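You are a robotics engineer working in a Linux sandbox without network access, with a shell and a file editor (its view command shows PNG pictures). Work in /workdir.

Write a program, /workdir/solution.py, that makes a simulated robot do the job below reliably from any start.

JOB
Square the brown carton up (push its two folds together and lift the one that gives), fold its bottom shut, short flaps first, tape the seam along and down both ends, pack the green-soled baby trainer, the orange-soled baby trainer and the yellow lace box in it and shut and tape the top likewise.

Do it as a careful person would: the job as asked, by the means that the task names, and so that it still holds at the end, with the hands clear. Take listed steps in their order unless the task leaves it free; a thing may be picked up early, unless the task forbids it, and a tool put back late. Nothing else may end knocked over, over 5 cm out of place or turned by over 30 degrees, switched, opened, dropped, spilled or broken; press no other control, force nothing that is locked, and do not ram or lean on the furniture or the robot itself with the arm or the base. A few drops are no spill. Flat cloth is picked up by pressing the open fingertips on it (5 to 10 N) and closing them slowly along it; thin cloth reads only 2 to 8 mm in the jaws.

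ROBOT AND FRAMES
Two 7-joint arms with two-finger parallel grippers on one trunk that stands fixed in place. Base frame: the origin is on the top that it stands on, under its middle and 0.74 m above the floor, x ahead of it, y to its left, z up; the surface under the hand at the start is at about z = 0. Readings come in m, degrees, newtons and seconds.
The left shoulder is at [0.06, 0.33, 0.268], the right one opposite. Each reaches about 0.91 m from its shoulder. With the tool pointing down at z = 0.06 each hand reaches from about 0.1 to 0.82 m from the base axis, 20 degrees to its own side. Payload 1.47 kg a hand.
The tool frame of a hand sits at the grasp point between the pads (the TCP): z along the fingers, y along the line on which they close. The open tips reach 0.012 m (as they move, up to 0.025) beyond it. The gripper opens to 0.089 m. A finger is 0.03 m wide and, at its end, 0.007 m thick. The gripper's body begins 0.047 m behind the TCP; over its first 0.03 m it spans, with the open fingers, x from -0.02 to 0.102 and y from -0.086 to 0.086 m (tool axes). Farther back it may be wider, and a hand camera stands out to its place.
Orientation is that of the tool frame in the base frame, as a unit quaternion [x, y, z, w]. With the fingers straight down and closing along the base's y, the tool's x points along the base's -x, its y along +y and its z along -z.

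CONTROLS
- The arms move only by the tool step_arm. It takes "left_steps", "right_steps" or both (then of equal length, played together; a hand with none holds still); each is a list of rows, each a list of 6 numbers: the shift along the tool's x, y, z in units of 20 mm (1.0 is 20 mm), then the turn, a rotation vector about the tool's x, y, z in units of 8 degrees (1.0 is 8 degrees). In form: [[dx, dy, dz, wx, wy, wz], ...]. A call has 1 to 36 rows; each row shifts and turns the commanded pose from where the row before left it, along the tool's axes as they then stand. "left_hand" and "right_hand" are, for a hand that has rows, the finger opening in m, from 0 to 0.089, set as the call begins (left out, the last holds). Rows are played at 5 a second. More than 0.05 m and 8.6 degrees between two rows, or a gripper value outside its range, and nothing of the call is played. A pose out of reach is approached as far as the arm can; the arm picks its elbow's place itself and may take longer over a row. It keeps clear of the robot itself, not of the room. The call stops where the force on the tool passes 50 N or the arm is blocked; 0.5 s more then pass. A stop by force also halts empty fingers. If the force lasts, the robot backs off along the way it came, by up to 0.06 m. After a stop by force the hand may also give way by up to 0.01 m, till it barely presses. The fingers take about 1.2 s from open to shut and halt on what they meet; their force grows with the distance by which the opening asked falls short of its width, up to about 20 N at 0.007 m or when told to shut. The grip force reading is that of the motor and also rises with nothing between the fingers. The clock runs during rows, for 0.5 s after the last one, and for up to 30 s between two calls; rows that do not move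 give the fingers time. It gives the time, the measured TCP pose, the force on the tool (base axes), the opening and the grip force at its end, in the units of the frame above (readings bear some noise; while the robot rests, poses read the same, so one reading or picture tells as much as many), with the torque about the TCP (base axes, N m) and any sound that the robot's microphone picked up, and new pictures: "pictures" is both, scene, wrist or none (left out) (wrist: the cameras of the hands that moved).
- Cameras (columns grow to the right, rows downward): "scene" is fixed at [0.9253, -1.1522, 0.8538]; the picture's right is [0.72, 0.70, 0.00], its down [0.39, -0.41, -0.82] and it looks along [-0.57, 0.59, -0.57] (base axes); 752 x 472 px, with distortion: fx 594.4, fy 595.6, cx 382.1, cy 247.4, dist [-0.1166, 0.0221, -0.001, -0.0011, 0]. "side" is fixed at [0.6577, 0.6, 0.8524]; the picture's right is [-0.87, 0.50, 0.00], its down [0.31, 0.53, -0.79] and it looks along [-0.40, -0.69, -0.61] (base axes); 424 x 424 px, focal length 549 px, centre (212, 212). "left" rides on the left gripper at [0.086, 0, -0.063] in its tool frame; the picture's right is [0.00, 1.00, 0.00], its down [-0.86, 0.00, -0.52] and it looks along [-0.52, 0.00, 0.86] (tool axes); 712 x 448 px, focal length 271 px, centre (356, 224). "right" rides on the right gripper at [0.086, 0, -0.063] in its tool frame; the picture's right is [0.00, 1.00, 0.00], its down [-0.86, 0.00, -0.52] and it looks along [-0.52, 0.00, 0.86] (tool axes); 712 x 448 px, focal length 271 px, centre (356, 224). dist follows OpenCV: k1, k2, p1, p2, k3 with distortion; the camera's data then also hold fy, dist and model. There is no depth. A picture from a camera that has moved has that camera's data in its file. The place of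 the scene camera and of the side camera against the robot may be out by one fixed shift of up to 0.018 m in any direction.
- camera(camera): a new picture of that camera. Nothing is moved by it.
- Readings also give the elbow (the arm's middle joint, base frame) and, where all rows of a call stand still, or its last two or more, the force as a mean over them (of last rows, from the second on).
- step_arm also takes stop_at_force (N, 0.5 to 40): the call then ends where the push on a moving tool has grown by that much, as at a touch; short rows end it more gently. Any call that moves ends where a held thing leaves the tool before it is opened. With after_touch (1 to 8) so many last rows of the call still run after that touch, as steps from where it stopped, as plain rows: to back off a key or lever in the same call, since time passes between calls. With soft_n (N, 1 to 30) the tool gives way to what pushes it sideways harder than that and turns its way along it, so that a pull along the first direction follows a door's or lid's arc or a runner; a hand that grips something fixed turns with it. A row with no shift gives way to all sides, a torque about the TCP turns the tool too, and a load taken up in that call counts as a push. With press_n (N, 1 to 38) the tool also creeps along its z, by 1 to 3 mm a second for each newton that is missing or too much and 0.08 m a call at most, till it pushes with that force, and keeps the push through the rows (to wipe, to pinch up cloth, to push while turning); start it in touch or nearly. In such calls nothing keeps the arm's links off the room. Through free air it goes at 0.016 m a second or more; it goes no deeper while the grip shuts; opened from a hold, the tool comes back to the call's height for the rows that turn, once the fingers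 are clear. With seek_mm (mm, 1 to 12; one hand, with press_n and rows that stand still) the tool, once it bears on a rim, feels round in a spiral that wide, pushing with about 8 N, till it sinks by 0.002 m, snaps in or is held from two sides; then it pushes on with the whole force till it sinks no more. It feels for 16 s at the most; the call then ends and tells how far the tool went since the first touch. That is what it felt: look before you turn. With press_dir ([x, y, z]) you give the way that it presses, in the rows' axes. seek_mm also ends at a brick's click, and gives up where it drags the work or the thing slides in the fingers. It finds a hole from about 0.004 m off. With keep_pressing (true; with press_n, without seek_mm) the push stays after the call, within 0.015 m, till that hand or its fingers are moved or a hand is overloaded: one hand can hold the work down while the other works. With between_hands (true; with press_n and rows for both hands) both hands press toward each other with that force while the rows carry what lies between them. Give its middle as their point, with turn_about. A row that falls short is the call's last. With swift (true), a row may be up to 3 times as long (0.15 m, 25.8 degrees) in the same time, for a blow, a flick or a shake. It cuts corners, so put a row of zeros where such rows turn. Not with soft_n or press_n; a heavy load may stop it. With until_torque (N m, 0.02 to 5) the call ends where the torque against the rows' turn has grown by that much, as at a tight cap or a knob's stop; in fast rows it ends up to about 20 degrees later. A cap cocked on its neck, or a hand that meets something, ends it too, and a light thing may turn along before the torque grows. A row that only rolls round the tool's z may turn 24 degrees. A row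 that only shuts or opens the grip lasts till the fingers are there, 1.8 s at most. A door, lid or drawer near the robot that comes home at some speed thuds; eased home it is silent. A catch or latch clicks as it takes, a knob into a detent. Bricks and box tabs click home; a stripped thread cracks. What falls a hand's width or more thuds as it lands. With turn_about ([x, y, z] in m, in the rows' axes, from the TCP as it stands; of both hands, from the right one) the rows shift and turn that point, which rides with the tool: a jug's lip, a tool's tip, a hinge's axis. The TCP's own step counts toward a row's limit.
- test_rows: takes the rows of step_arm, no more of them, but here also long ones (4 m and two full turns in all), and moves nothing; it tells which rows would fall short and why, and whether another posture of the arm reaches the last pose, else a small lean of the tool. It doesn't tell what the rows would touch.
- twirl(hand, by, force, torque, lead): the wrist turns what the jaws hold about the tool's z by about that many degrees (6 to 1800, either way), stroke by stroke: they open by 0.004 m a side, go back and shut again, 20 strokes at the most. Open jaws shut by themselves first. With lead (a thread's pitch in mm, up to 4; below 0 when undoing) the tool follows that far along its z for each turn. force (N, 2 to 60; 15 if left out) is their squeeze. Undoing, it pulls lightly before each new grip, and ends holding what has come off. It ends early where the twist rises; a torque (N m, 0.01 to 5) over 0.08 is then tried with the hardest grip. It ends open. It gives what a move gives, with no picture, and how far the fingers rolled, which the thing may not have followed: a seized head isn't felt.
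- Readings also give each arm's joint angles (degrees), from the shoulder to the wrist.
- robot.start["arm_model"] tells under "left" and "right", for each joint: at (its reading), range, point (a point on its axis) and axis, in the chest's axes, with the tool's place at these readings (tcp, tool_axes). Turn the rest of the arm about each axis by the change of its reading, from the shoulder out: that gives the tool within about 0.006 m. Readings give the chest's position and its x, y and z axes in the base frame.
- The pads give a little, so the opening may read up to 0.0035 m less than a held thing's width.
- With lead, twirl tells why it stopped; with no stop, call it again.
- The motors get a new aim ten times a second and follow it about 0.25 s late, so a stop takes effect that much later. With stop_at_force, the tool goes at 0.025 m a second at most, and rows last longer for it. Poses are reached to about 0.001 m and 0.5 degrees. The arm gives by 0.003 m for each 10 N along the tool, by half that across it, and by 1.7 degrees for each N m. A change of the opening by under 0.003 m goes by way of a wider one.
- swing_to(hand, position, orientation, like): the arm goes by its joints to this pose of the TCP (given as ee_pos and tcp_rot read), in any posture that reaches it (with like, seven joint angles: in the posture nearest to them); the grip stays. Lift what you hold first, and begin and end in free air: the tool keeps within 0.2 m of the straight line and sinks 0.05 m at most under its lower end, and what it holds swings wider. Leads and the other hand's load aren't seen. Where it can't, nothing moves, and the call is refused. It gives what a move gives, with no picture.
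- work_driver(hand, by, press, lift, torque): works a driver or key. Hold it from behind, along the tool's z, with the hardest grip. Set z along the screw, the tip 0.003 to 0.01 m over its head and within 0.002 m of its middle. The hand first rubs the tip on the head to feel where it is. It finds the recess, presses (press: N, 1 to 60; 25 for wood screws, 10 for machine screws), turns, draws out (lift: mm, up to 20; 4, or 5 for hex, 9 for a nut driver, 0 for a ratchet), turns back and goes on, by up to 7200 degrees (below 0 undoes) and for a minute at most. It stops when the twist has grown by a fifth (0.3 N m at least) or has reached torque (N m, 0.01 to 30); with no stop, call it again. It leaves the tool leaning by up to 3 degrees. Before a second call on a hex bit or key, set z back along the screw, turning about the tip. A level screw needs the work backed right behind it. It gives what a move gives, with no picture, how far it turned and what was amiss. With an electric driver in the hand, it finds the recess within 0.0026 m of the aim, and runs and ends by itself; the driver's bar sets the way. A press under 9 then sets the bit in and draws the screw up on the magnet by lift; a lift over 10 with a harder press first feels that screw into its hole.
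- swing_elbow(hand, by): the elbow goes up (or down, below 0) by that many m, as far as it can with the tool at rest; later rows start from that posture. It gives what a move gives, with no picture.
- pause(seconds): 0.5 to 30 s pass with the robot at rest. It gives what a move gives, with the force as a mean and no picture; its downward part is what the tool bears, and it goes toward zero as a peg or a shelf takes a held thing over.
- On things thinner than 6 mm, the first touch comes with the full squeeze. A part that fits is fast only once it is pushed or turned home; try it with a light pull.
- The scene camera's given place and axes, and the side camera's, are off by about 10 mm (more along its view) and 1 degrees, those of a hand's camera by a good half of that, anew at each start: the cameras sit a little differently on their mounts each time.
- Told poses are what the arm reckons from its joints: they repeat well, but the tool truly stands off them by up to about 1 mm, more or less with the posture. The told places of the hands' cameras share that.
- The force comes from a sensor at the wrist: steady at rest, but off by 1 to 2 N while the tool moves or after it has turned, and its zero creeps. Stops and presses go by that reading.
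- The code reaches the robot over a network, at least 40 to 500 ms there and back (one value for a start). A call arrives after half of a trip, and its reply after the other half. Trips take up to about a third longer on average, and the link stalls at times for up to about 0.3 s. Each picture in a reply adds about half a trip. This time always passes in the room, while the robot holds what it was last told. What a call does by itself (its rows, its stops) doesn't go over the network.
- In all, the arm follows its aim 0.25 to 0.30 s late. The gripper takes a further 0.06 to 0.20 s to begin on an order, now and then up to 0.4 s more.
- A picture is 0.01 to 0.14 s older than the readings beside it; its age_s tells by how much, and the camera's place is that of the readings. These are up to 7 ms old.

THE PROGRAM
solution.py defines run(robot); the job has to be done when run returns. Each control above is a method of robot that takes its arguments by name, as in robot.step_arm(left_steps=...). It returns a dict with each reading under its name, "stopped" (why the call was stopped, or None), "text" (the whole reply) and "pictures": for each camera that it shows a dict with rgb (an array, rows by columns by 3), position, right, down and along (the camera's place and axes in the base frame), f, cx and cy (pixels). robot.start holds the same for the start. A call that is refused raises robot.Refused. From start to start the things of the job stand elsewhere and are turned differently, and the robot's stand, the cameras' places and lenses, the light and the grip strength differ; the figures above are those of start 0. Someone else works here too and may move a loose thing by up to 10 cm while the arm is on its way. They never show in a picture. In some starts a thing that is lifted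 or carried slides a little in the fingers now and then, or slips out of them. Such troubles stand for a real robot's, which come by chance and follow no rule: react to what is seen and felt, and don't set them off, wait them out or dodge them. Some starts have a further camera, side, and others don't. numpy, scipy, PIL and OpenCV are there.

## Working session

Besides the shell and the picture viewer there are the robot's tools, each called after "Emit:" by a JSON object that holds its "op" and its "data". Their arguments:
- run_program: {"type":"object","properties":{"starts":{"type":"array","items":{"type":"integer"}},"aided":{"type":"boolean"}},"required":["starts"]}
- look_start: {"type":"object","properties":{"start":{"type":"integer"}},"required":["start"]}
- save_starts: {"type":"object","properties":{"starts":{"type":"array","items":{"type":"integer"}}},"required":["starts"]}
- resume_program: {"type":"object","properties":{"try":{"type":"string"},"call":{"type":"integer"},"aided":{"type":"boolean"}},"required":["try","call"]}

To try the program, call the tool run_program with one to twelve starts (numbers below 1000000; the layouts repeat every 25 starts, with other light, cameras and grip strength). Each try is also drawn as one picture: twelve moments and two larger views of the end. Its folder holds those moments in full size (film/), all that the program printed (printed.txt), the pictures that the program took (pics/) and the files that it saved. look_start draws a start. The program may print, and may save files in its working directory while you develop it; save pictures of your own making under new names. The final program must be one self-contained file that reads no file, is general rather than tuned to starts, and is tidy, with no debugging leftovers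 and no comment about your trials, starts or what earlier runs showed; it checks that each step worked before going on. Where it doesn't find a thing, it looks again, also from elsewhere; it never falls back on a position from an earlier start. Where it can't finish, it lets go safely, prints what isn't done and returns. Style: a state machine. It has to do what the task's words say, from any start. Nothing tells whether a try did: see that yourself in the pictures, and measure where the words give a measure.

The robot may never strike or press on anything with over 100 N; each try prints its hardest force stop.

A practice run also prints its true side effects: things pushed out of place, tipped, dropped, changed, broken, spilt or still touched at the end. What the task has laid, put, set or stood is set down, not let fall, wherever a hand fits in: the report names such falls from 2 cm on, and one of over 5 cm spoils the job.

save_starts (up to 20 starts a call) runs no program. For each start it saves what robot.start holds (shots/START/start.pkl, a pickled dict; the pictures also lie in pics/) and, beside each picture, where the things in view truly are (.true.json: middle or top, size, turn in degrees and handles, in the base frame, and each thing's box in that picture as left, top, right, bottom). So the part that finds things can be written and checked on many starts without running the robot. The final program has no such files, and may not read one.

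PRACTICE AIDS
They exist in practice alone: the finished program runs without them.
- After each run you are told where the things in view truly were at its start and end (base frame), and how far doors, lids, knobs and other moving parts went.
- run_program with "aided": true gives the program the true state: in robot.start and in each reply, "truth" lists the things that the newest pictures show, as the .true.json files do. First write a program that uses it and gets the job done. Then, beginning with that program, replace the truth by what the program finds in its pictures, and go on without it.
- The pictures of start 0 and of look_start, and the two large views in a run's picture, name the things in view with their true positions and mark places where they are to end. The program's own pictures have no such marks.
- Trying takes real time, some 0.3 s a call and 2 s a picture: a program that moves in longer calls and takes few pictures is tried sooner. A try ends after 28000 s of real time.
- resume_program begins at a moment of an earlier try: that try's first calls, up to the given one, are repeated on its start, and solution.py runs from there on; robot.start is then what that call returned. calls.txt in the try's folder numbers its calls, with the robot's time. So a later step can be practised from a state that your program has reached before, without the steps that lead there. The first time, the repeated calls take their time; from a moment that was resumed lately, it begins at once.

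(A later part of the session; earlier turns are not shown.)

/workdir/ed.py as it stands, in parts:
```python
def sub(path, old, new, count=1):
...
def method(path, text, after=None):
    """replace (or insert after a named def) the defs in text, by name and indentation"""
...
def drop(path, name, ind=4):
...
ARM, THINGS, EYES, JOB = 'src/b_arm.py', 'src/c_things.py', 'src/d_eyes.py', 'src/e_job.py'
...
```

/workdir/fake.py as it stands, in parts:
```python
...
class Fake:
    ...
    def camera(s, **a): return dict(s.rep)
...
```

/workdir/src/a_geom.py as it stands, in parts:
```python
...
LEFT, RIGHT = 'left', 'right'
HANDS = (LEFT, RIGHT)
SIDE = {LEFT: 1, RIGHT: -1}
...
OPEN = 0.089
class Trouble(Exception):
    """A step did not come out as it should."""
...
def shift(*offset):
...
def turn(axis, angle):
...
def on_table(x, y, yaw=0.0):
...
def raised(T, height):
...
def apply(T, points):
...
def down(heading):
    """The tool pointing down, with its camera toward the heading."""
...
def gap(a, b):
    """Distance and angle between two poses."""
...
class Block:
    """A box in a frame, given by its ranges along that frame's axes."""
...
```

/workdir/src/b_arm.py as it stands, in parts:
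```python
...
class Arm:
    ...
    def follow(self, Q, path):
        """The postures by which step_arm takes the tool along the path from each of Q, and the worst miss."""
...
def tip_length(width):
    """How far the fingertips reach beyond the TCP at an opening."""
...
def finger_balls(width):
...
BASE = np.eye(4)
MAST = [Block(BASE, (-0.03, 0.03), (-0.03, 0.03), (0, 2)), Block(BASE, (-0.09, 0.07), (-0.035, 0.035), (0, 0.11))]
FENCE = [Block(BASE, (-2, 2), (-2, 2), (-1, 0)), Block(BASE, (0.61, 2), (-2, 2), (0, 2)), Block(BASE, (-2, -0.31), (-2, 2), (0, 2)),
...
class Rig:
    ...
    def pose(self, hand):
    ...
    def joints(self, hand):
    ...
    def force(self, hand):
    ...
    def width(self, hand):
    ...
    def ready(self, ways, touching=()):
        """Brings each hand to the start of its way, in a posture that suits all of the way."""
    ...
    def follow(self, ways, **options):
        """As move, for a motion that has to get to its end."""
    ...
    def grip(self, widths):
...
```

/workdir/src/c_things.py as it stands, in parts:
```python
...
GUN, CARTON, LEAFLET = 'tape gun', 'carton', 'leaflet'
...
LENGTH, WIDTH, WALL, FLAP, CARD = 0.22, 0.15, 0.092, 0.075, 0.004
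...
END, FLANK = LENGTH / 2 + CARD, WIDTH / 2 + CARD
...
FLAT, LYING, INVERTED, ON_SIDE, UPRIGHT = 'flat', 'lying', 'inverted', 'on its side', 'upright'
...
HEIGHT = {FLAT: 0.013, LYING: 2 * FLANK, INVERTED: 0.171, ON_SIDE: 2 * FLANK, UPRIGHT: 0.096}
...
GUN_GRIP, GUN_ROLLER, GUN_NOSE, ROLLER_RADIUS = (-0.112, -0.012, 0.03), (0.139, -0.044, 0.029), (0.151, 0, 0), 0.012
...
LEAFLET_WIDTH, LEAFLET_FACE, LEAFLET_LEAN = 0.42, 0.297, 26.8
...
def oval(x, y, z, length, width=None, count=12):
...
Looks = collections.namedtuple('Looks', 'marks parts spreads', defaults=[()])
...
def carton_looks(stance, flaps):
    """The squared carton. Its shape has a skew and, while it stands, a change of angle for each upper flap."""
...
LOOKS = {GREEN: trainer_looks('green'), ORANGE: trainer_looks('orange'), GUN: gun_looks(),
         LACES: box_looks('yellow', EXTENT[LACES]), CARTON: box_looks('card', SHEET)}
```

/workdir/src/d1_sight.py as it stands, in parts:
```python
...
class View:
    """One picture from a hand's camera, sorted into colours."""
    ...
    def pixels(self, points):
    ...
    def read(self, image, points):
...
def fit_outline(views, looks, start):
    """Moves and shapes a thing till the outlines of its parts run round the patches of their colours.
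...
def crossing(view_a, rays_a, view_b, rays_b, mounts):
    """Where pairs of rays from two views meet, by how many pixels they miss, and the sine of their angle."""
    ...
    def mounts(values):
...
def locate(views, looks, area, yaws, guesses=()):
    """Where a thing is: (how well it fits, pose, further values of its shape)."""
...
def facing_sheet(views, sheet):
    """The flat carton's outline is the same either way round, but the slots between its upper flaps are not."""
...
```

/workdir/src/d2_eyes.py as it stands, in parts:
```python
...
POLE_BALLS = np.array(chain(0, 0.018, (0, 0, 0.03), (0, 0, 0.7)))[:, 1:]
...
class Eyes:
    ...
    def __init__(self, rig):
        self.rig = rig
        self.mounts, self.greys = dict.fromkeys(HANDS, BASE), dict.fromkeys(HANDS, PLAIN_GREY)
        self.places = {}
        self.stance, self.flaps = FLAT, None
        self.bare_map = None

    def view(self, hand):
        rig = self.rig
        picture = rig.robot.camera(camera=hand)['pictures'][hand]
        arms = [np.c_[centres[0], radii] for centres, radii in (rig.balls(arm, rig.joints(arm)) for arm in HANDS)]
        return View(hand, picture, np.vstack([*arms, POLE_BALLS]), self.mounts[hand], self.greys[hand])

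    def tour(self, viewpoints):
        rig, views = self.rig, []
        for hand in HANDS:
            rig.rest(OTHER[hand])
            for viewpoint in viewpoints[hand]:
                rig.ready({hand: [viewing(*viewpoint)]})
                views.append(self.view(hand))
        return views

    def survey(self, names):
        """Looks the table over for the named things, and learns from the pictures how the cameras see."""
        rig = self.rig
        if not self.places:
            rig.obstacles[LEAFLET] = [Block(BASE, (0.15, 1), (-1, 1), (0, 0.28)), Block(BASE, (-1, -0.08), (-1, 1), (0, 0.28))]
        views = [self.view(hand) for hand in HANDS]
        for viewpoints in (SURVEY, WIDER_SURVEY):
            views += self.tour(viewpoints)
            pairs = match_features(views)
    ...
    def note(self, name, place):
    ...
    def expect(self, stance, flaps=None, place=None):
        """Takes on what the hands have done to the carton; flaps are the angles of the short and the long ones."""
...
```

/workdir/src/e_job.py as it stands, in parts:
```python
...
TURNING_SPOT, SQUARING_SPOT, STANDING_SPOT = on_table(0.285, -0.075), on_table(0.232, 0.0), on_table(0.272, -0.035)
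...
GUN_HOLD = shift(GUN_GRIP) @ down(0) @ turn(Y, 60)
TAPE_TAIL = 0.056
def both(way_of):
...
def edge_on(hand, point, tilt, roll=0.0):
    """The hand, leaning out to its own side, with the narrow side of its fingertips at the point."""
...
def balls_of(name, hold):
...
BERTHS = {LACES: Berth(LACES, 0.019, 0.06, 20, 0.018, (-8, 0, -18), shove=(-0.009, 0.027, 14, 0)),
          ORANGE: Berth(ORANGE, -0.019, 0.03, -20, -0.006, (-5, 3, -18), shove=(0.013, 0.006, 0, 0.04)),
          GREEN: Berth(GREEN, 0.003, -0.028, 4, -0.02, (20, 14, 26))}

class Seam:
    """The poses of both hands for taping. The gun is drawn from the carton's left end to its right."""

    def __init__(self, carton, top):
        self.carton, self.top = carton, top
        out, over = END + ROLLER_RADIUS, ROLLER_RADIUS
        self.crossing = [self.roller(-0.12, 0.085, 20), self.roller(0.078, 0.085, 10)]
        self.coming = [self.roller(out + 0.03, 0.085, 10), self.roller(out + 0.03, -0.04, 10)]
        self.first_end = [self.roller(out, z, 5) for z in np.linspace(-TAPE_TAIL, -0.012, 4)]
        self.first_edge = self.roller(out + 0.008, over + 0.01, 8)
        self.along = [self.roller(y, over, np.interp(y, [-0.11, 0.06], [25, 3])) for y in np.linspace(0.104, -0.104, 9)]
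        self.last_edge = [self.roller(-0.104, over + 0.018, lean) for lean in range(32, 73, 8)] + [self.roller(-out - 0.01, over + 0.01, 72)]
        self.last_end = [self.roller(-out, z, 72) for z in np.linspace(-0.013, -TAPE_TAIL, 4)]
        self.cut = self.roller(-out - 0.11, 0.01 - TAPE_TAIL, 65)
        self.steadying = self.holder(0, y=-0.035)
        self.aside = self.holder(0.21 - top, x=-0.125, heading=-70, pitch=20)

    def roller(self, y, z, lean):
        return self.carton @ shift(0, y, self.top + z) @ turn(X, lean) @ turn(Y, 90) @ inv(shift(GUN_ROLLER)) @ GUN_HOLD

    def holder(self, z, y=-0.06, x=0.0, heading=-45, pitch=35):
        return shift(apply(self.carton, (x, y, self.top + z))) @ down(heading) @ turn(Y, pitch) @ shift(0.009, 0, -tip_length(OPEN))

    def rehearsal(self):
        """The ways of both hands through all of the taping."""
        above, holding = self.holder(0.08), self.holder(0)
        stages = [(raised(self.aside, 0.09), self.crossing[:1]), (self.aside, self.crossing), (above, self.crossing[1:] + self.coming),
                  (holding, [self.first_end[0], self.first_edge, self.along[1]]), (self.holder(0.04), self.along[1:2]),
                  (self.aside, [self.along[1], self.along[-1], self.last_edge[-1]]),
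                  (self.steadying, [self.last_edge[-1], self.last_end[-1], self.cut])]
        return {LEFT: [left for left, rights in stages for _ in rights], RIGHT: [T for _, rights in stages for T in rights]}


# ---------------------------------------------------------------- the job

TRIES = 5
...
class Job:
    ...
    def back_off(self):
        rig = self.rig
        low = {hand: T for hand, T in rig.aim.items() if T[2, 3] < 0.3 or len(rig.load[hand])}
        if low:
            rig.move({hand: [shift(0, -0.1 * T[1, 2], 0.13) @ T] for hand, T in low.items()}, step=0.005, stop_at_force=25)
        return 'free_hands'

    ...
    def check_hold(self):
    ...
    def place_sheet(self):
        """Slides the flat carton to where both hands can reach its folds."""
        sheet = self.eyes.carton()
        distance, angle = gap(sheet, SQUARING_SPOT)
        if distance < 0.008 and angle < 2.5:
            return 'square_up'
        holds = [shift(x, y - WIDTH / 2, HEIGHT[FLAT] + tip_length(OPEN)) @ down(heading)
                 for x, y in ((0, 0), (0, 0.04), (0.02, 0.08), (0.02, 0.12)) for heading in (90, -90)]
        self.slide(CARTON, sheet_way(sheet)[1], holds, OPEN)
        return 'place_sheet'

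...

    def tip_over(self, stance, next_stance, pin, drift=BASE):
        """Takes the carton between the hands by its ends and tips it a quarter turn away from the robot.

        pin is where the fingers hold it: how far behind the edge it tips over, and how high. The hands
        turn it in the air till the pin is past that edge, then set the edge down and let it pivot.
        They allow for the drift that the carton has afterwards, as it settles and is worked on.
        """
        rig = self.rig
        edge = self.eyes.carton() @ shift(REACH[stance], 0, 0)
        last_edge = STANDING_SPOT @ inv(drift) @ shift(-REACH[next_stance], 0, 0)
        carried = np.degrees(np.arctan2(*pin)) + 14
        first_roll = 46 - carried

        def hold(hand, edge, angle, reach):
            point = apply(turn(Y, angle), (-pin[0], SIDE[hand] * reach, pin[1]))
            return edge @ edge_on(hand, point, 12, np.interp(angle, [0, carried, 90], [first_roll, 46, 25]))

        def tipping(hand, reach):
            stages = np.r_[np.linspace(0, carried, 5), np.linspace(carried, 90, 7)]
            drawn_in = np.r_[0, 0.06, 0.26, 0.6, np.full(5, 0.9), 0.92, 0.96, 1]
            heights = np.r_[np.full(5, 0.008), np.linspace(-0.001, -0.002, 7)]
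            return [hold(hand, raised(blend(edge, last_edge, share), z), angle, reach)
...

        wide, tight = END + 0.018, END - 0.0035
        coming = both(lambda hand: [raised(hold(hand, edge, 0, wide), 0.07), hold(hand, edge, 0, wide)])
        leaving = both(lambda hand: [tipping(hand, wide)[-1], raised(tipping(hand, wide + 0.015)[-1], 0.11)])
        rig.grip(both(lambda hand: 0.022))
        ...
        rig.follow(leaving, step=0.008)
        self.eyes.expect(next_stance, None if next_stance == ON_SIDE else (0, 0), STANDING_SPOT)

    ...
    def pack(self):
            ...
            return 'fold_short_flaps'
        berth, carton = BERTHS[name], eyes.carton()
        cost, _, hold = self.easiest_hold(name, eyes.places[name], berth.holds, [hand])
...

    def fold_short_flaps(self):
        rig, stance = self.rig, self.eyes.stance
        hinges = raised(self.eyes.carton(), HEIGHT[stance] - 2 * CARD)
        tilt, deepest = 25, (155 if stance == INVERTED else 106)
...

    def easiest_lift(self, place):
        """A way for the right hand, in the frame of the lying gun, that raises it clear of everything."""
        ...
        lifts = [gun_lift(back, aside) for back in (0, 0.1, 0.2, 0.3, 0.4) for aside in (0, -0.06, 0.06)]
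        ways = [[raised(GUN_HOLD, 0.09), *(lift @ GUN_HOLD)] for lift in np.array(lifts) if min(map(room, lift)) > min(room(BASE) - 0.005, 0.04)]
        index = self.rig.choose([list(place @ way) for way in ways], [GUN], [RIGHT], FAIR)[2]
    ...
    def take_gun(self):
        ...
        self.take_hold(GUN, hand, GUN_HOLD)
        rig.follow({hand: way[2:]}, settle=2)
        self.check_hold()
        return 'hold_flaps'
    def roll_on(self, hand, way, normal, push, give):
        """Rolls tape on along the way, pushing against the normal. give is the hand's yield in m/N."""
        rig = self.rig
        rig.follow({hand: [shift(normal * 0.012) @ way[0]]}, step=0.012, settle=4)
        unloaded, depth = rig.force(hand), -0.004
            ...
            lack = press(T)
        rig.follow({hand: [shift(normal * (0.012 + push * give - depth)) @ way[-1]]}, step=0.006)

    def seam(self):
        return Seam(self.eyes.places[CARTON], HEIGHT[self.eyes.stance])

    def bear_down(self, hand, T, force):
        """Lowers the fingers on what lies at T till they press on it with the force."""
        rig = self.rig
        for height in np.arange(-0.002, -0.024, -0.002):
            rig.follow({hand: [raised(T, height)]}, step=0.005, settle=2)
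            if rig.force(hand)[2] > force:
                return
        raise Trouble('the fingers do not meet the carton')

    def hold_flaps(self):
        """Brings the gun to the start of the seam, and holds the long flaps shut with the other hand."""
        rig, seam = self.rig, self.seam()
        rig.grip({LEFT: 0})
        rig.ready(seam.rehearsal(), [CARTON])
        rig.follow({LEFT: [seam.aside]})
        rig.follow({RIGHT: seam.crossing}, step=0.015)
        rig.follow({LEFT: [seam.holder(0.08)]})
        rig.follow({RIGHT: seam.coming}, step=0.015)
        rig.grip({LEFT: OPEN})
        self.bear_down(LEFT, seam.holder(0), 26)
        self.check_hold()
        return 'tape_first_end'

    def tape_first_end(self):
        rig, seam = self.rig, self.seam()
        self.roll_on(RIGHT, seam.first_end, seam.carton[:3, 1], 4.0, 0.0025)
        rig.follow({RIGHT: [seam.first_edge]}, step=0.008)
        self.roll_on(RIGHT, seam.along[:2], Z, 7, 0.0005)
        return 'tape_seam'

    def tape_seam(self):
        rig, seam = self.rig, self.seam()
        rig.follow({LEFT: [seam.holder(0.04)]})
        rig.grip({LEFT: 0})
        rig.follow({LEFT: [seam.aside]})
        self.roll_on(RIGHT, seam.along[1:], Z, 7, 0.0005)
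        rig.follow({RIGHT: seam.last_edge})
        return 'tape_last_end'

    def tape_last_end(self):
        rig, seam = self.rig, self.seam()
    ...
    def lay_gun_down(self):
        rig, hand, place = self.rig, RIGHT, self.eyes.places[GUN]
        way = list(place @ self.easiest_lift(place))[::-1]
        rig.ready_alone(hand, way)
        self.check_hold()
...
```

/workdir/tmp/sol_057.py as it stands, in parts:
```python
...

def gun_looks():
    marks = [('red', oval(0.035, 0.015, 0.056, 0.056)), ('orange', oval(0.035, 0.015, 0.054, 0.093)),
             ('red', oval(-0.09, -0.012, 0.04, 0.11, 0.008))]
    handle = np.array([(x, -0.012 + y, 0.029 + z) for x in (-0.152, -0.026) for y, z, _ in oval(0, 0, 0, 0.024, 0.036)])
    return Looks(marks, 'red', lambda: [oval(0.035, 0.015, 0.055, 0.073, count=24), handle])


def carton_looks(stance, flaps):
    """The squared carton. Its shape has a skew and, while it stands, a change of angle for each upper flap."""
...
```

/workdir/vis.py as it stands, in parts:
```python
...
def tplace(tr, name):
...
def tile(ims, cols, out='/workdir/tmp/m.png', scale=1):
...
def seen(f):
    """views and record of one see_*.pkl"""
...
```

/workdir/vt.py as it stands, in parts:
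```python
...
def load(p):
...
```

```bash
cd /workdir && awk '/== hold_flaps/{c++} c==2' runs/059_start16/log.txt | head -75 | cut -c1-150
```

```text
== hold_flaps t=1126 call 486
  487 st l 309,352,357 F -0,0,-0 w0 | 
    plan hold_flaps 11.5 mut 36 | l 17,22,83,95,147,-66,-145 o/r 99,40 lim 28 | r -9,-18,11,104,24,124,0 o/r 91,16 lim 54
  494 st l 159,-109,225 F 0,0,-0 w0 | 
  495 st r 274,29,434 F 0,-1,-8 w22 | 
  496 st l 283,-97,191 F 0,0,-0 w0 | 
  497 st r 269,106,309 F 0,-1,-7 w22 | 
  498 st l 283,-97,191 F 0,0,0 w89 | 
  499 st l 284,-98,114 F 2,-1,10 w90 | 
  500 st l 284,-98,112 F 2,-0,11 w90 | 
  501 st l 284,-99,111 F 2,1,14 w91 | 
  502 st l 284,-99,111 F 1,2,18 w91 | 
  503 st l 284,-99,111 F 0,3,23 w91 | 
  504 st l 284,-99,111 F -0,4,25 w91 | 
  505 st l 284,-99,111 F -1,4,30 w91 | 
    held tape  hold_flaps 2,-1,-2 w22.1
== tape_first_end t=1172 call 506
  507 st r 269,111,294 F 0,-1,-8 w22 | 
  508 st r 269,103,293 F 0,-1,-7 w22 | 
  509 st r 270,96,294 F -0,1,-7 w22 | 
  510 st r 270,94,294 F 0,2,-7 w22 | 
  511 st r 270,91,294 F 0,2,-7 w22 | 
  512 st r 270,90,294 F 0,3,-8 w22 | 
  513 st r 270,90,308 F -0,3,-8 w22 | 
  514 st r 270,89,323 F -0,3,-8 w22 | 
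  515 st r 270,88,338 F -0,3,-8 w22 |  heard: rip
  516 st r 269,109,337 F 0,-1,-8 w22 | 
    held tape  rolled 2,0,-2 w22.1
  518 st r 270,92,372 F 0,-1,-8 w22 | 
  519 st r 271,85,374 F 0,-1,-8 w22 | 
  520 st r 270,86,366 F 0,-1,-7 w22 | 
  521 st r 270,86,363 F 0,-1,-8 w22 | 
  522 st r 270,86,362 F 0,-1,-3 w22 |  heard: rip
  523 st r 271,86,362 F -0,-1,-1 w22 | 
  524 st r 273,60,362 F 0,0,-1 w22 |  heard: rip
  525 st r 273,60,375 F 0,-1,-8 w22 | 
    held tape  rolled 2,1,-3 w22.1
== tape_seam t=1209 call 526
  527 st l 283,-98,131 F -1,0,-0 w89 |  stopped in row 3 (left hand): the held thing left the tool; the commanded pose is now the measured one
  528 st l 283,-95,149 F -0,-0,-1 w89 | 
  529 st l 283,-95,149 F 0,-0,-0 w0 | 
  530 st l 160,-108,223 F -0,0,-1 w0 | 
  531 st r 273,59,372 F 0,-1,-8 w22 | 
  532 st r 273,60,364 F 0,-1,-8 w22 | 
  533 st r 272,60,362 F 0,-1,-7 w22 | 
  534 st r 272,60,362 F -0,-0,-1 w22 |  heard: rip
  535 st r 275,30,362 F -0,0,2 w22 |  heard: rip
  536 st r 278,-11,362 F -0,0,-0 w22 |  heard: rip
  537 st r 281,-52,362 F 0,0,-1 w22 |  heard: rip, rip
  538 st r 284,-94,360 F 0,0,-1 w22 |  heard: rip
  539 st r 286,-134,358 F 0,-0,-1 w22 |  heard: rip
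  540 st r 289,-175,355 F -0,-0,-1 w22 |  heard: rip, rip
  541 st r 292,-214,351 F 0,-0,-2 w22 |  heard: rip
  542 st r 291,-214,365 F 0,-1,-8 w22 | 
    held tape  rolled 3,1,-3 w22.1
  544 st r 304,-402,227 F 0,-1,-8 w22 | 
== tape_last_end t=1256 call 544
  545 st l 282,-71,139 F 0,0,-0 w0 | 
  546 st l 282,-71,139 F 0,0,-1 w89 | 
  547 st l 281,-71,112 F -2,2,12 w89 | 
  548 st l 281,-71,112 F -2,4,17 w89 | 
  549 st r 304,-404,192 F 0,-1,-8 w22 | 
  550 st r 304,-396,192 F 0,-1,-8 w22 | 
  551 st r 303,-392,192 F 0,-1,-8 w22 | 
  552 st r 304,-389,192 F 0,-1,-8 w22 | 
  553 st r 304,-387,192 F 1,-4,-7 w22 | 
  554 st r 304,-387,192 F 1,-4,-7 w22 | 
  555 st r 303,-387,192 F 1,-6,-7 w22 |  heard: rip
  556 st r 304,-387,178 F 1,-5,-7 w22 | 
  557 st r 304,-387,164 F 1,-5,-7 w22 |  heard: rip, snap, rip
  558 st r 303,-387,150 F 1,-5,-7 w22 |  heard: rip
  559 st r 304,-402,149 F 0,-1,-8 w22 | 
    held tape  rolled 2,-1,-3 w22.3
  561 st r 309,-487,186 F 0,-1,-8 w22 |  heard: snap
  562 st l 281,-70,229 F -0,0,-0 w89 | 
```

```bash
cd /workdir && cat vis.py | head -40; ls runs/059_start16/see_* | grep tape | head -30 | tr '\n' ' '
```

```text
# offline vision helpers: from vis import *
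import glob, json, pickle, sys, time, os, builtins
for f in sorted(glob.glob('/workdir/src/*.py')): exec(compile(open(f).read(), f, 'exec'))
np.set_printoptions(precision=3, suppress=True, linewidth=200)
TRUE_NAME = {GREEN: 'green-soled baby trainer', ORANGE: 'orange-soled baby trainer', LACES: 'yellow lace box', GUN: 'red tape gun', CARTON: 'brown carton', LEAFLET: 'leaflet'}
def pic(p):
    c = {k: (np.array(v) if isinstance(v, list) else v) for k, v in json.load(open(p[:-4] + '.json')).items()}
    c['rgb'] = cv2.imread(p)[:, :, ::-1].copy(); return c
def truths(s):
    o = {}
    for f in glob.glob(f'/workdir/shots/{s % 25}/pics/*.true.json'):
        for t in json.load(open(f))['things']: o[t['name']] = t
    return o
def tplace(tr, name):
    t = tr[TRUE_NAME.get(name, name)]; T = on_table(*t['centre'][:2], t['yaw'])
    return T @ turn(Z, 90) if name in (GREEN, ORANGE, CARTON) else T @ turn(Z, 90) @ shift(-0.0965, 0, 0) if name == LEAFLET else T
def pproj(c, P):
    d = np.asarray(P) - c['position']; z = np.maximum(d @ c['along'], 1e-3); return np.stack([c['cx'] + c['f'] * (d @ c['right']) / z, c['cy'] + c['f'] * (d @ c['down']) / z], -1) - .5
def fmt(v, k=1, n=0): return ','.join(f'{x * k:.{n}f}' for x in v)
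def tile(ims, cols, out='/workdir/tmp/m.png', scale=1):
    ims = [cv2.resize(i, None, fx=scale, fy=scale, interpolation=cv2.INTER_AREA if scale < 1 else cv2.INTER_CUBIC) for i in ims]
    ims += [ims[0] * 0] * (-len(ims) % cols); cv2.imwrite(out, np.vstack([np.hstack(ims[i:i + cols]) for i in range(0, len(ims), cols)])[:, :, ::-1])
def ortho(c, T, xr, yr, res):
    x, y = np.meshgrid(np.arange(*xr, res), np.arange(yr[1], yr[0], -res)); uv = pproj(c, apply(T, np.stack([x, y, 0 * x], -1))).astype(np.float32)
    return cv2.remap(c['rgb'], uv[..., 0], uv[..., 1], cv2.INTER_CUBIC)
HC = shift(0.086, 0, -0.063) @ turn(Y, -31.16) @ turn(Z, 90)
def view(p, mounts=None, grey=None, width=OPEN):
    c = pic(p); h = LEFT if 'left' in p else RIGHT; T = shift(c['position']); T[:3, :3] = np.column_stack([c[a] for a in ('right', 'down', 'along')])
    fb = finger_balls(width); balls = np.vstack([np.c_[apply(T @ inv(HC), fb[:, :3]), fb[:, 3]]] + [np.array(chain(0, r, (x, y, .03), (x, y, z)))[:, 1:] for x, y, z, r in ((.06, .33, .3, .055), (.06, -.33, .3, .055), (0, 0, .7, .018))])
    return View(h, c, balls, mounts[h] if mounts else BASE, np.full(3, 160.) if grey is None else grey[h])
def grey_of(views):
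    px = np.vstack([cv2.blur(v.rgb, (5, 5))[v.clear][::7] for v in views]).astype(float) + 1; g = np.full(3, 160.)
    for lim in (1.4, 1.12, 1.08): r = px / g; g = np.median(px[(r.max(1) < lim * r.min(1)) & (r.min(1) > 0.55)], 0)
    return g
def err(T, R): E = inv(R) @ T; return f'{fmt(E[:2, 3], 1000, 1)} {yaw_of(E):.1f}'
def draw(v, parts, colour):
    im = v.rgb.copy(); im[~v.clear] //= 2; e = v.edge_distance(colour); im[np.abs(e) < .5] = (0, 0, 255)
    for u in v.pixels(v.outline(parts) @ np.vstack(parts)): cv2.circle(im, tuple(int(round(k)) for k in u), 1, (0, 255, 255), -1)
    return im
def survey_of(s):
runs/059_start16/see_0022_tape.pkl runs/059_start16/see_0210_tape.pkl runs/059_start16/see_0213_htape.pkl runs/059_start16/see_0215_htape.pkl runs/059_start16/see_0235_htape.pkl runs/059_start16/see_0247_htape.pkl runs/059_start16/see_0256_htape.pkl runs/059_start16/see_0274_htape.pkl runs/059_start16/see_0290_htape.pkl runs/059_start16/see_0297_htape.pkl runs/059_start16/see_0302_tape.pkl runs/059_start16/see_0481_tape.pkl runs/059_start16/see_0484_htape.pkl runs/059_start16/see_0486_htape.pkl runs/059_start16/see_0506_htape.pkl runs/059_start16/see_0517_htape.pkl runs/059_start16/see_0526_htape.pkl runs/059_start16/see_0543_htape.pkl runs/059_start16/see_0560_htape.pkl runs/059_start16/see_0568_htape.pkl runs/059_start16/see_0573_tape.pkl 
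```

```bash
cd /workdir && sed -n 40,80p vis.py; python3 - <<'EOF'
from vis import *
ims=[]
for f in ('see_0210_tape','see_0517_htape'):
    vs,m=seen(f'runs/059_start16/{f}.pkl'); ims.append(vs[0].rgb)
vs,m=seen('runs/059_start16/see_0022_tape.pkl'); T=tplace(m['truth'],GUN)@shift(.002,-.005,0)
for v,z in ((vs[-1],0.0),(vs[1],0.0)):
    x,y=np.meshgrid(np.linspace(-.02,.2,712),np.linspace(.05,-.088,448)); uv=v.pixels(apply(T,np.stack([x,y,0*x+z],-1))).astype(np.float32)
    im=cv2.remap(v.rgb,uv[...,0],uv[...,1],cv2.INTER_CUBIC); cv2.circle(im,(int((.139+.02)/.22*712),int((.05+.044)/.138*448)),int(.012/.22*712),(0,255,255)); ims.append(im)
tile(ims,2)
EOF
```

```text
def survey_of(s):
    vs=[view(f) for f in sorted(glob.glob(f'/workdir/runs/034_start{s}/pics/*t.png'))]; pairs=match_features(vs); M=calibrate(pairs); G={h:grey_of([v for v in vs if v.hand==h]) for h in HANDS}
    for v in vs: v.adjust(M[v.hand],G[v.hand])
    return vs, json.load(open(f'/workdir/runs/034_start{s}/truth.json')), pairs, M, G
def calib(run):
    fs=[f for f in sorted(glob.glob(f'/workdir/runs/{run}/pics/*t.png'))][:10]; vs=[view(f) for f in fs]; pairs=match_features(vs); M=calibrate(pairs); G={h:table_grey([v for v in vs if v.hand==h]) for h in HANDS}
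    for v in vs: v.adjust(M[v.hand],G[v.hand])
    return vs,pairs,M,G
def seen(f):
    """views and record of one see_*.pkl"""
    m = pickle.load(open(f, 'rb')); fs = [p for p in sorted(glob.glob(os.path.dirname(f) + '/pics/*t.png')) if '/000_' not in p]; vs = []
    for r in m['views']:
        v = View(r['hand'], pic(fs[r['n'] - 1]), np.zeros((0, 4)), m['mounts'][r['hand']], m['greys'][r['hand']]); v.clear = np.unpackbits(r['clear']).reshape(v.clear.shape) > 0; vs.append(v)
    return vs, m
def crop(im, v, T, w=300, h=220):
    u = v.pixels(T[:3, 3] + .03 * Z); return cv2.getRectSubPix(im, (w, h), (float(u[0]), float(u[1])))
```

View /workdir/tmp/m.png

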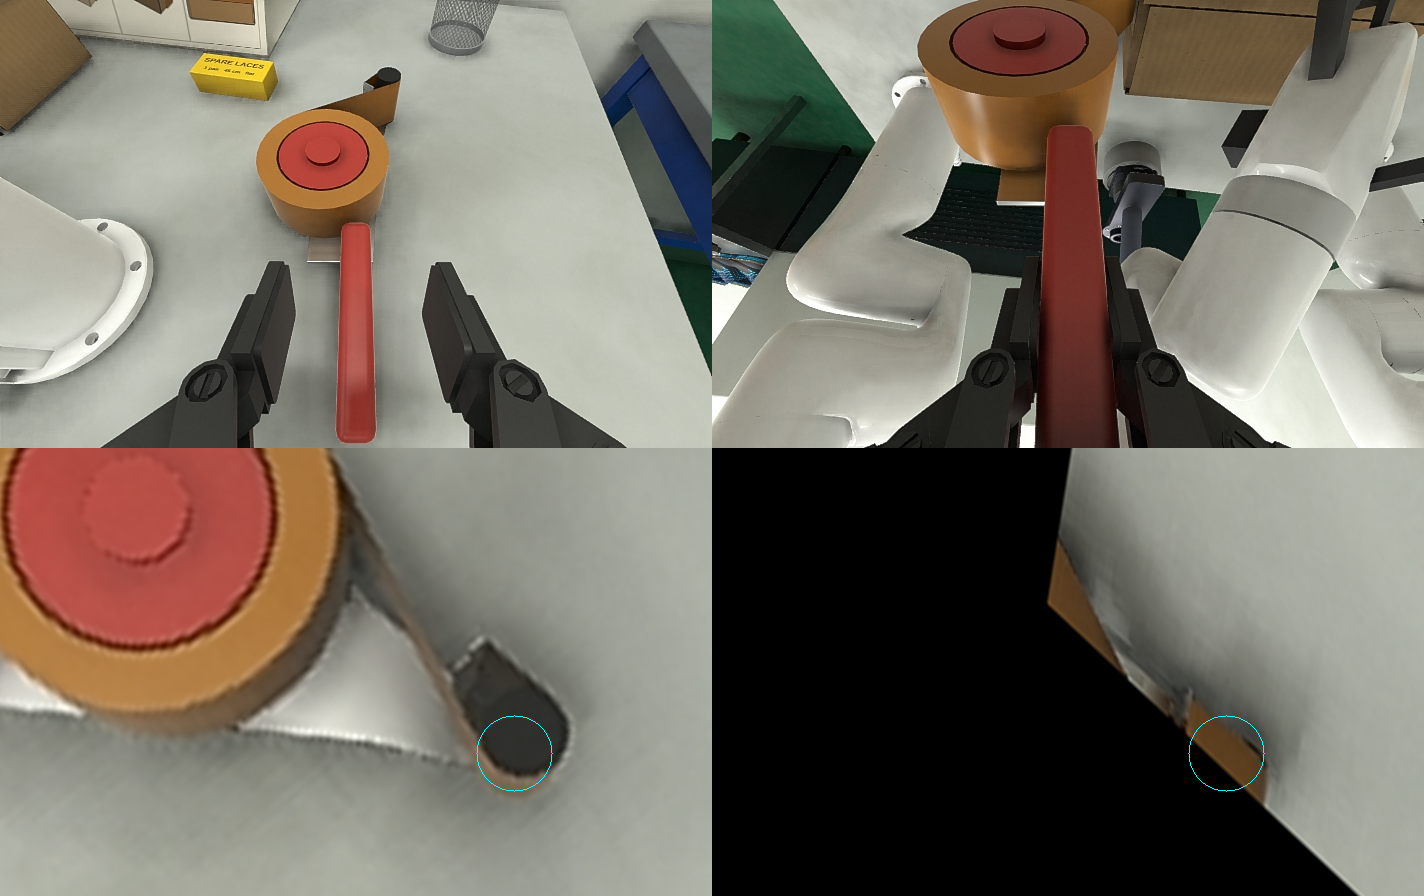

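```bash
cd /workdir && python3 - <<'EOF'
from vis import *
ims=[]
for s in (16,22):
  for f in [g for g in sorted(glob.glob(f'runs/059_start{s}/see_*carto.pkl')) if pickle.load(open(g,'rb'))['state'] in ('check_seam',)]:
    vs,m=seen(f); C=m['places'][CARTON]; H=HEIGHT[m['stance']]
    for v in vs:
        x,z=np.meshgrid(np.linspace(-.09,.09,270),np.linspace(H+.01,H-.11,180)); uv=v.pixels(apply(C,np.stack([x,0*x+END*SIDE[v.hand],z],-1))).astype(np.float32)
        ims.append(cv2.remap(v.rgb,uv[...,0],uv[...,1],cv2.INTER_CUBIC))
tile(ims,4)
vs,m=seen('runs/059_start16/see_0022_tape.pkl'); L=tplace(m['truth'],LEAFLET)@turn(Y,LEAFLET_LEAN)
v=vs[5]; y,z=np.meshgrid(np.linspace(.21,-.21,1080),np.linspace(.3,0,700)); uv=v.pixels(apply(L,np.stack([0*y,y,z],-1))).astype(np.float32)
a=cv2.imread('tmp/m.png'); cv2.imwrite('tmp/m.png',np.vstack([a,cv2.remap(v.rgb,uv[...,0],uv[...,1],cv2.INTER_CUBIC)[:,:,::-1]]))
EOF
```

```text
(no output)
```

View /workdir/tmp/m.png

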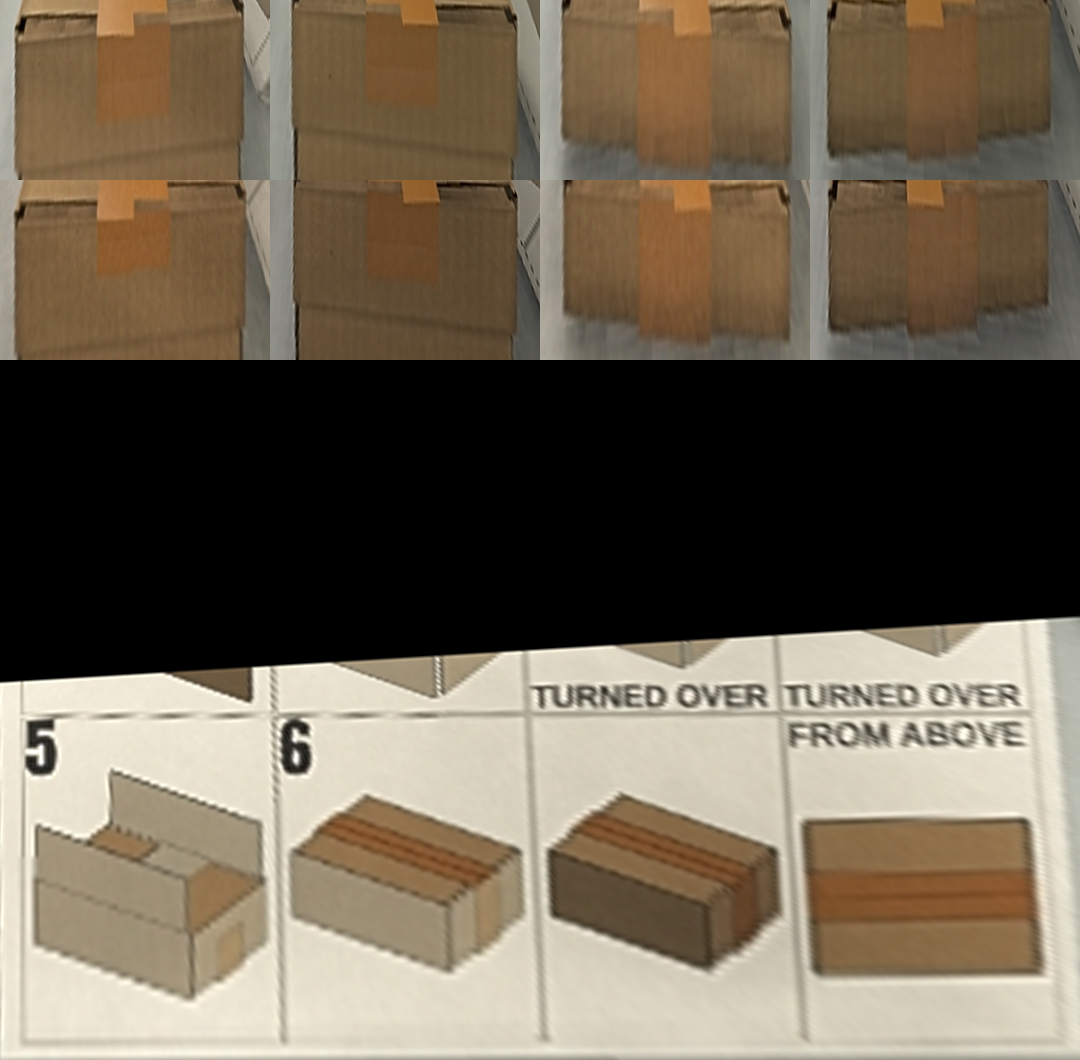

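```bash
cd /workdir && python3 - <<'EOF'
from ed import *
sub(ARM,"Block(BASE, (-0.03, 0.03), (-0.03, 0.03), (0, 2))","Block(BASE, (-0.02, 0.02), (-0.02, 0.02), (0, 2))")
method(THINGS,'''
def gun_looks():
    marks = [('red', oval(0.035, 0.015, 0.056, 0.056)), ('orange', oval(0.035, 0.015, 0.054, 0.093)),
             ('red', oval(-0.09, -0.012, 0.04, 0.11, 0.008))]
    hub = oval(0.035, 0.015, 0.055, 0.073, count=24)
    handle = np.array([(x, -0.012 + y, 0.029 + z) for x in (-0.152, -0.026) for y, z, _ in oval(0, 0, 0, 0.024, 0.036)])
    return Looks(marks, lambda: {'red': [hub, handle]})
''')
sub(EYES,"self.stance, self.flaps = FLAT, None\n","self.stance, self.flaps, self.skew = FLAT, None, 0.0\n")
method(EYES,'''
    def view(self, hand):
        rig = self.rig
        picture = rig.robot.camera(camera=hand)['pictures'][hand]
        arms = [rig.arms[arm].balls(rig.joints(arm), finger_balls(rig.width(arm))) for arm in HANDS]
        balls = np.vstack([POLE_BALLS, *(np.c_[centres[0], radii] for centres, radii in arms)])
        return View(hand, picture, balls, self.mounts[hand], self.greys[hand])

    def find(self, name, views, area, yaws):
        squared = name == CARTON and self.stance != FLAT
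        looks = carton_looks(self.stance, self.flaps) if squared else LOOKS[name]
        fit, place, shape = locate(views, looks, area, yaws, [self.places[name]] if squared else [])
        if fit < 0.45:
            return False
        if name == CARTON and name not in self.places:
            place = facing_sheet(views, place)
        elif name == CARTON and gap(place, self.places[name])[1] > 90:
            place = place @ on_table(0, 0 if squared else -WIDTH, 180)
        if squared:
            self.skew = np.degrees(shape[0])
        self.note(name, place)
        return True
''')
drop(EYES,'look_at')
method(EYES,'''
    def in_hand(self, name, hand, hold):
        """How a thing is held now that it may have slid or turned between the pads; None if it is not seen."""
        pads, tool = turn(X, 90), self.rig.pose(hand)
        parts = {colour: [apply(inv(hold @ pads), part) for part in group] for colour, group in LOOKS[name].parts().items()}
        fit, place, _ = fit_outline([self.view(hand)], Looks([], lambda: parts), tool @ pads)
        return hold @ pads @ inv(place) @ tool if fit > 0.4 else None
''',after='spot')
s=open(JOB).read(); a=s.index('class Seam:'); b=s.index('# ---------------------------------------------------------------- the job')
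s=s[:a]+'''class Seam:
    """The poses of both hands for taping. The gun is drawn from the carton's left end to its right."""

    ASIDE = shift(0.12, -0.035, 0.22) @ down(-110) @ turn(Y, 22)

    def __init__(self, carton, top, skew, hold):
        self.carton, self.top, self.hold = carton, top, hold
        out, over = END + ROLLER_RADIUS, ROLLER_RADIUS
        self.crossing = [self.roller(-0.12, 0.085, 20), self.roller(0.095, 0.085, 7)]
        self.coming = [self.roller(out + 0.03, 0.085, 10), self.roller(out + 0.03, -0.04, 10)]
        self.first_end = [self.roller(out, z, 5, skew) for z in np.linspace(-TAPE_TAIL, -0.012, 4)]
        self.first_edge = self.roller(out + 0.008, over + 0.01, 8)
        self.along = [self.roller(y, over, np.interp(y, [-0.11, 0.06], [25, 3])) for y in np.linspace(0.104, -0.104, 9)]
        self.last_edge = [self.roller(-0.104, over + 0.018, lean) for lean in range(32, 73, 8)] + [self.roller(-out - 0.01, over + 0.01, 72)]
        self.last_end = [self.roller(-out, z, 72, skew) for z in np.linspace(-0.013, -TAPE_TAIL, 4)]
        self.cut = self.roller(-out - 0.11, 0.01 - TAPE_TAIL, 65)
        self.holding, self.steadying = self.holder(-0.062, 31), self.holder(-0.025, 14)

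    def roller(self, y, z, lean, yaw=0.0):
        return self.carton @ shift(0, y, self.top + z) @ turn(Z, yaw) @ turn(X, lean) @ turn(Y, 90) @ inv(shift(GUN_ROLLER)) @ self.hold

    def holder(self, y, pitch):
        return shift(apply(self.carton, (0, y, self.top))) @ down(-38) @ turn(Y, pitch) @ shift(0.009, 0, -tip_length(OPEN))

    def rehearsal(self):
        """The ways of both hands through all of the taping."""
        stages = [(raised(self.ASIDE, 0.09), self.crossing[:1]), (self.ASIDE, self.crossing),
                  (raised(self.holding, 0.075), self.crossing[1:] + self.coming),
                  (self.holding, [self.coming[1], self.first_end[0], self.first_end[-1], self.first_edge, self.along[1]]),
                  (raised(self.holding, 0.04), self.along[1:2]), (self.ASIDE, [self.along[1], self.along[-1], self.last_edge[-1]]),
                  (self.steadying, [self.last_edge[-1], self.last_end[-1], self.cut])]
        return {LEFT: [left for left, rights in stages for _ in rights], RIGHT: [T for _, rights in stages for T in rights]}


'''+s[b:]
open(JOB,'w').write(s)
method(JOB,'''
    def seam(self):
        eyes = self.eyes
        return Seam(eyes.places[CARTON], HEIGHT[eyes.stance], np.clip(eyes.skew, -2.6, 2.6), self.held[2])

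    def check_gun(self):
        """Measures how the gun sits in the fingers."""
        self.check_hold()
        _, hand, hold = self.held
        hold = self.eyes.in_hand(GUN, hand, hold)
        if hold is not None:
            self.held, self.rig.load[hand] = (GUN, hand, hold), balls_of(GUN, hold)

    def hold_flaps(self):
        """Brings the gun to the start of the seam, and holds the long flaps shut with the other hand."""
        rig, seam = self.rig, self.seam()
        rig.grip({LEFT: 0})
        rig.ready(seam.rehearsal(), [CARTON])
        rig.follow({LEFT: [seam.ASIDE]})
        rig.follow({RIGHT: seam.crossing}, step=0.015)
        rig.follow({LEFT: [raised(seam.holding, 0.075)]})
        rig.follow({RIGHT: seam.coming}, step=0.015, settle=1)
        rig.grip({LEFT: OPEN})
        self.bear_down(LEFT, seam.holding, 26)
        self.check_gun()
        return 'tape_first_end'

    def tape_first_end(self):
        rig, seam = self.rig, self.seam()
        for push in (4.2, 5.2, 6.2):
            if self.roll_on(RIGHT, seam.first_end, seam.carton[:3, 1], push, 0.0025) >= 3:
                break
        self.check_gun()
        seam = self.seam()
        rig.follow({RIGHT: [seam.first_edge]}, step=0.008)
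        self.roll_on(RIGHT, seam.along[:2], Z, 7, 0.0005)
        return 'tape_seam'

    def tape_seam(self):
        rig, seam = self.rig, self.seam()
        rig.follow({LEFT: [raised(seam.holding, 0.04)]})
        rig.grip({LEFT: 0})
        rig.follow({LEFT: [seam.ASIDE]})
        self.roll_on(RIGHT, seam.along[1:], Z, 7, 0.0005)
        rig.follow({RIGHT: seam.last_edge}, settle=1)
        self.check_gun()
        return 'tape_last_end'

    def between_hands(self, way_of):
        """Takes the carton between the hands by its ends. way_of tells each hand's way at a distance from the middle."""
        rig = self.rig
        wide, tight = END + 0.018, END - 0.0035
        coming = both(lambda hand: [raised(way_of(hand, wide)[0], 0.07), way_of(hand, wide)[0]])
        leaving = both(lambda hand: [way_of(hand, wide)[-1], raised(way_of(hand, wide + 0.015)[-1], 0.11)])
        rig.grip(both(lambda hand: 0.022))
        rig.ready(both(lambda hand: coming[hand] + way_of(hand, tight) + leaving[hand]), [CARTON])
        rig.follow(coming, settle=2)
        slack = rig.force(LEFT)[1] - rig.force(RIGHT)[1]
        rig.follow(both(lambda hand: way_of(hand, tight)[:1]), step=0.003, settle=3)
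        squeeze = (rig.force(LEFT)[1] - rig.force(RIGHT)[1] - slack) / 2
        if squeeze < 2:
            raise Trouble('the carton is not between the hands')
        tight -= (9 - squeeze) / 3000
        rig.follow(both(lambda hand: way_of(hand, tight)), step=0.01, angle=4, settle=1)
        rig.follow(leaving, step=0.008)
''',after='square_up')
s=open(JOB).read(); a=s.index("        wide, tight = END + 0.018, END - 0.0035\n        coming = both(lambda hand: [raised(hold("); b=s.index("        self.eyes.expect(next_stance")
s=s[:a]+"        self.between_hands(tipping)\n"+s[b:]
s=s.replace("""        rig = self.rig
        edge = self.eyes.carton()""","""        edge = self.eyes.carton()""")
# keep between_hands next to tip_over
a=s.index('    def between_hands'); b=s.index('    def tape_last_end'); blk=s[a:b]; s=s[:a]+s[b:]; s=s.replace('    def tip_over',blk+'    def tip_over')
open(JOB,'w').write(s)
method(JOB,'''
    def centred_carton(self):
        """Measures the standing carton, after sliding it back to its spot if it has strayed."""
        carton = self.eyes.carton()
        distance, angle = gap(carton, STANDING_SPOT)
        if distance < 0.011 and angle < 3.5:
            return carton
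        height = HEIGHT[self.eyes.stance] - 0.03
        self.between_hands(lambda hand, reach: [T @ edge_on(hand, (0, SIDE[hand] * reach, height), 12, 15) for T in (carton, STANDING_SPOT)])
        self.eyes.note(CARTON, STANDING_SPOT)
        return self.eyes.carton()
''',after='between_hands')
sub(JOB,"berth, carton = BERTHS[name], eyes.carton()","berth, carton = BERTHS[name], self.centred_carton()")
sub(JOB,"hinges = raised(self.eyes.carton(),","hinges = raised(self.centred_carton(),",3)
sub(JOB,"        eyes.carton()\n        rig.grip({hand: 0.055})","        self.centred_carton()\n        rig.grip({hand: 0.055})")
sub(JOB,"""        rig.follow({hand: way[2:]}, settle=2)
        self.check_hold()""","""        rig.follow({hand: way[2:]}, settle=2)
        self.check_gun()""")
sub(JOB,'''pushing against the normal. give is the hand's yield in m/N."""
        rig = self.rig
''','''pushing against the normal; returns how often it was heard to come off the roll.

        give is the hand's yield in m/N.
        """
        rig = self.rig
        rig.sounds.clear()
''')
sub(JOB,"@ way[-1]]}, step=0.006)\n","@ way[-1]]}, step=0.006)\n        return rig.sounds.count('rip')\n")
sub(JOB,"""self.eyes.places[GUN]
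        way = list(place @ self.easiest_lift(place))[::-1]""","""self.eyes.places[GUN]
        self.check_gun()
        way = list(place @ self.easiest_lift(place, self.held[2]))[::-1]""")
sub(JOB,"def easiest_lift(self, place):","def easiest_lift(self, place, hold=GUN_HOLD):")
sub(JOB,"[[raised(GUN_HOLD, 0.09), *(lift @ GUN_HOLD)]","[[raised(hold, 0.09), *(lift @ hold)]")
EOF
R=059 ./cp | grep -E "^(16|22|8|13|11):" | cut -c1-520
```

```text
11: stand_ 229,-37,1 | fold_s 274,-35,2 | fold_l 273,-38,1 | take_g 274,-37,3 | check_ 273,-35,3 | lay_on 273,-36,3 | set_up 273,-41,1 | pack 266,-37,0 | look_a 266,-37,0 | pack 267,-37,1 | look_a 266,-37,0 | pack 266,-37,0 | pack 266,-37,0 | pack 271,-37,-0 | pack 276,-38,-1 | look_a 276,-38,-1 | pack 276,-38,-1 | fold_s 276,-37,-2 | pin_sh 277,-39,-2 | take_g 284,-40,2 | look_a 283,-35,2 | take_g 283,-37,3 | 
13: stand_ 231,-36,1 | fold_s 276,-35,-1 | fold_l 276,-36,-2 | take_g 279,-35,1 | check_ 277,-33,1 | lay_on 277,-32,1 | set_up 274,-40,2 | pack 267,-35,1 | pack 266,-35,1 | pack 270,-34,-0 | pack 274,-34,-0 | fold_s 272,-29,-4 | pin_sh 273,-30,-4 | take_g 285,-29,2 | look_a 308,-24,1 | look_a 308,-23,2 | look_a 308,-23,1 | look_a 308,-23,1 | look_a 308,-24,2 | look_a 308,-23,1 | 
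16: stand_ 231,-38,-2 | fold_s 273,-36,0 | fold_l 273,-37,0 | take_g 275,-36,2 | check_ 275,-34,2 | lay_on 275,-34,2 | set_up 272,-40,1 | pack 264,-36,0 | pack 266,-36,-0 | pack 270,-36,-0 | fold_s 269,-36,-1 | pin_sh 269,-36,-1 | take_g 278,-37,4 | check_ 278,-36,4 | 
22: stand_ 231,-35,-1 | fold_s 274,-35,0 | fold_l 274,-36,-0 | take_g 275,-35,2 | check_ 275,-33,2 | lay_on 275,-33,2 | set_up 273,-39,2 | pack 264,-36,1 | pack 267,-36,0 | pack 273,-36,1 | fold_s 271,-32,-2 | pin_sh 272,-33,-2 | take_g 283,-34,4 | look_a 283,-34,3 | take_g 283,-34,4 | check_ 282,-33,4 | 
8: stand_ 228,-40,0 | fold_s 275,-38,-0 | fold_l 275,-41,-1 | take_g 277,-39,2 | check_ 275,-38,1 | lay_on 275,-38,1 | set_up 272,-41,2 | pack 266,-37,0 | pack 269,-36,-0 | pack 274,-37,0 | fold_s 273,-36,-0 | pin_sh 273,-38,0 | take_g 280,-39,4 | 
```

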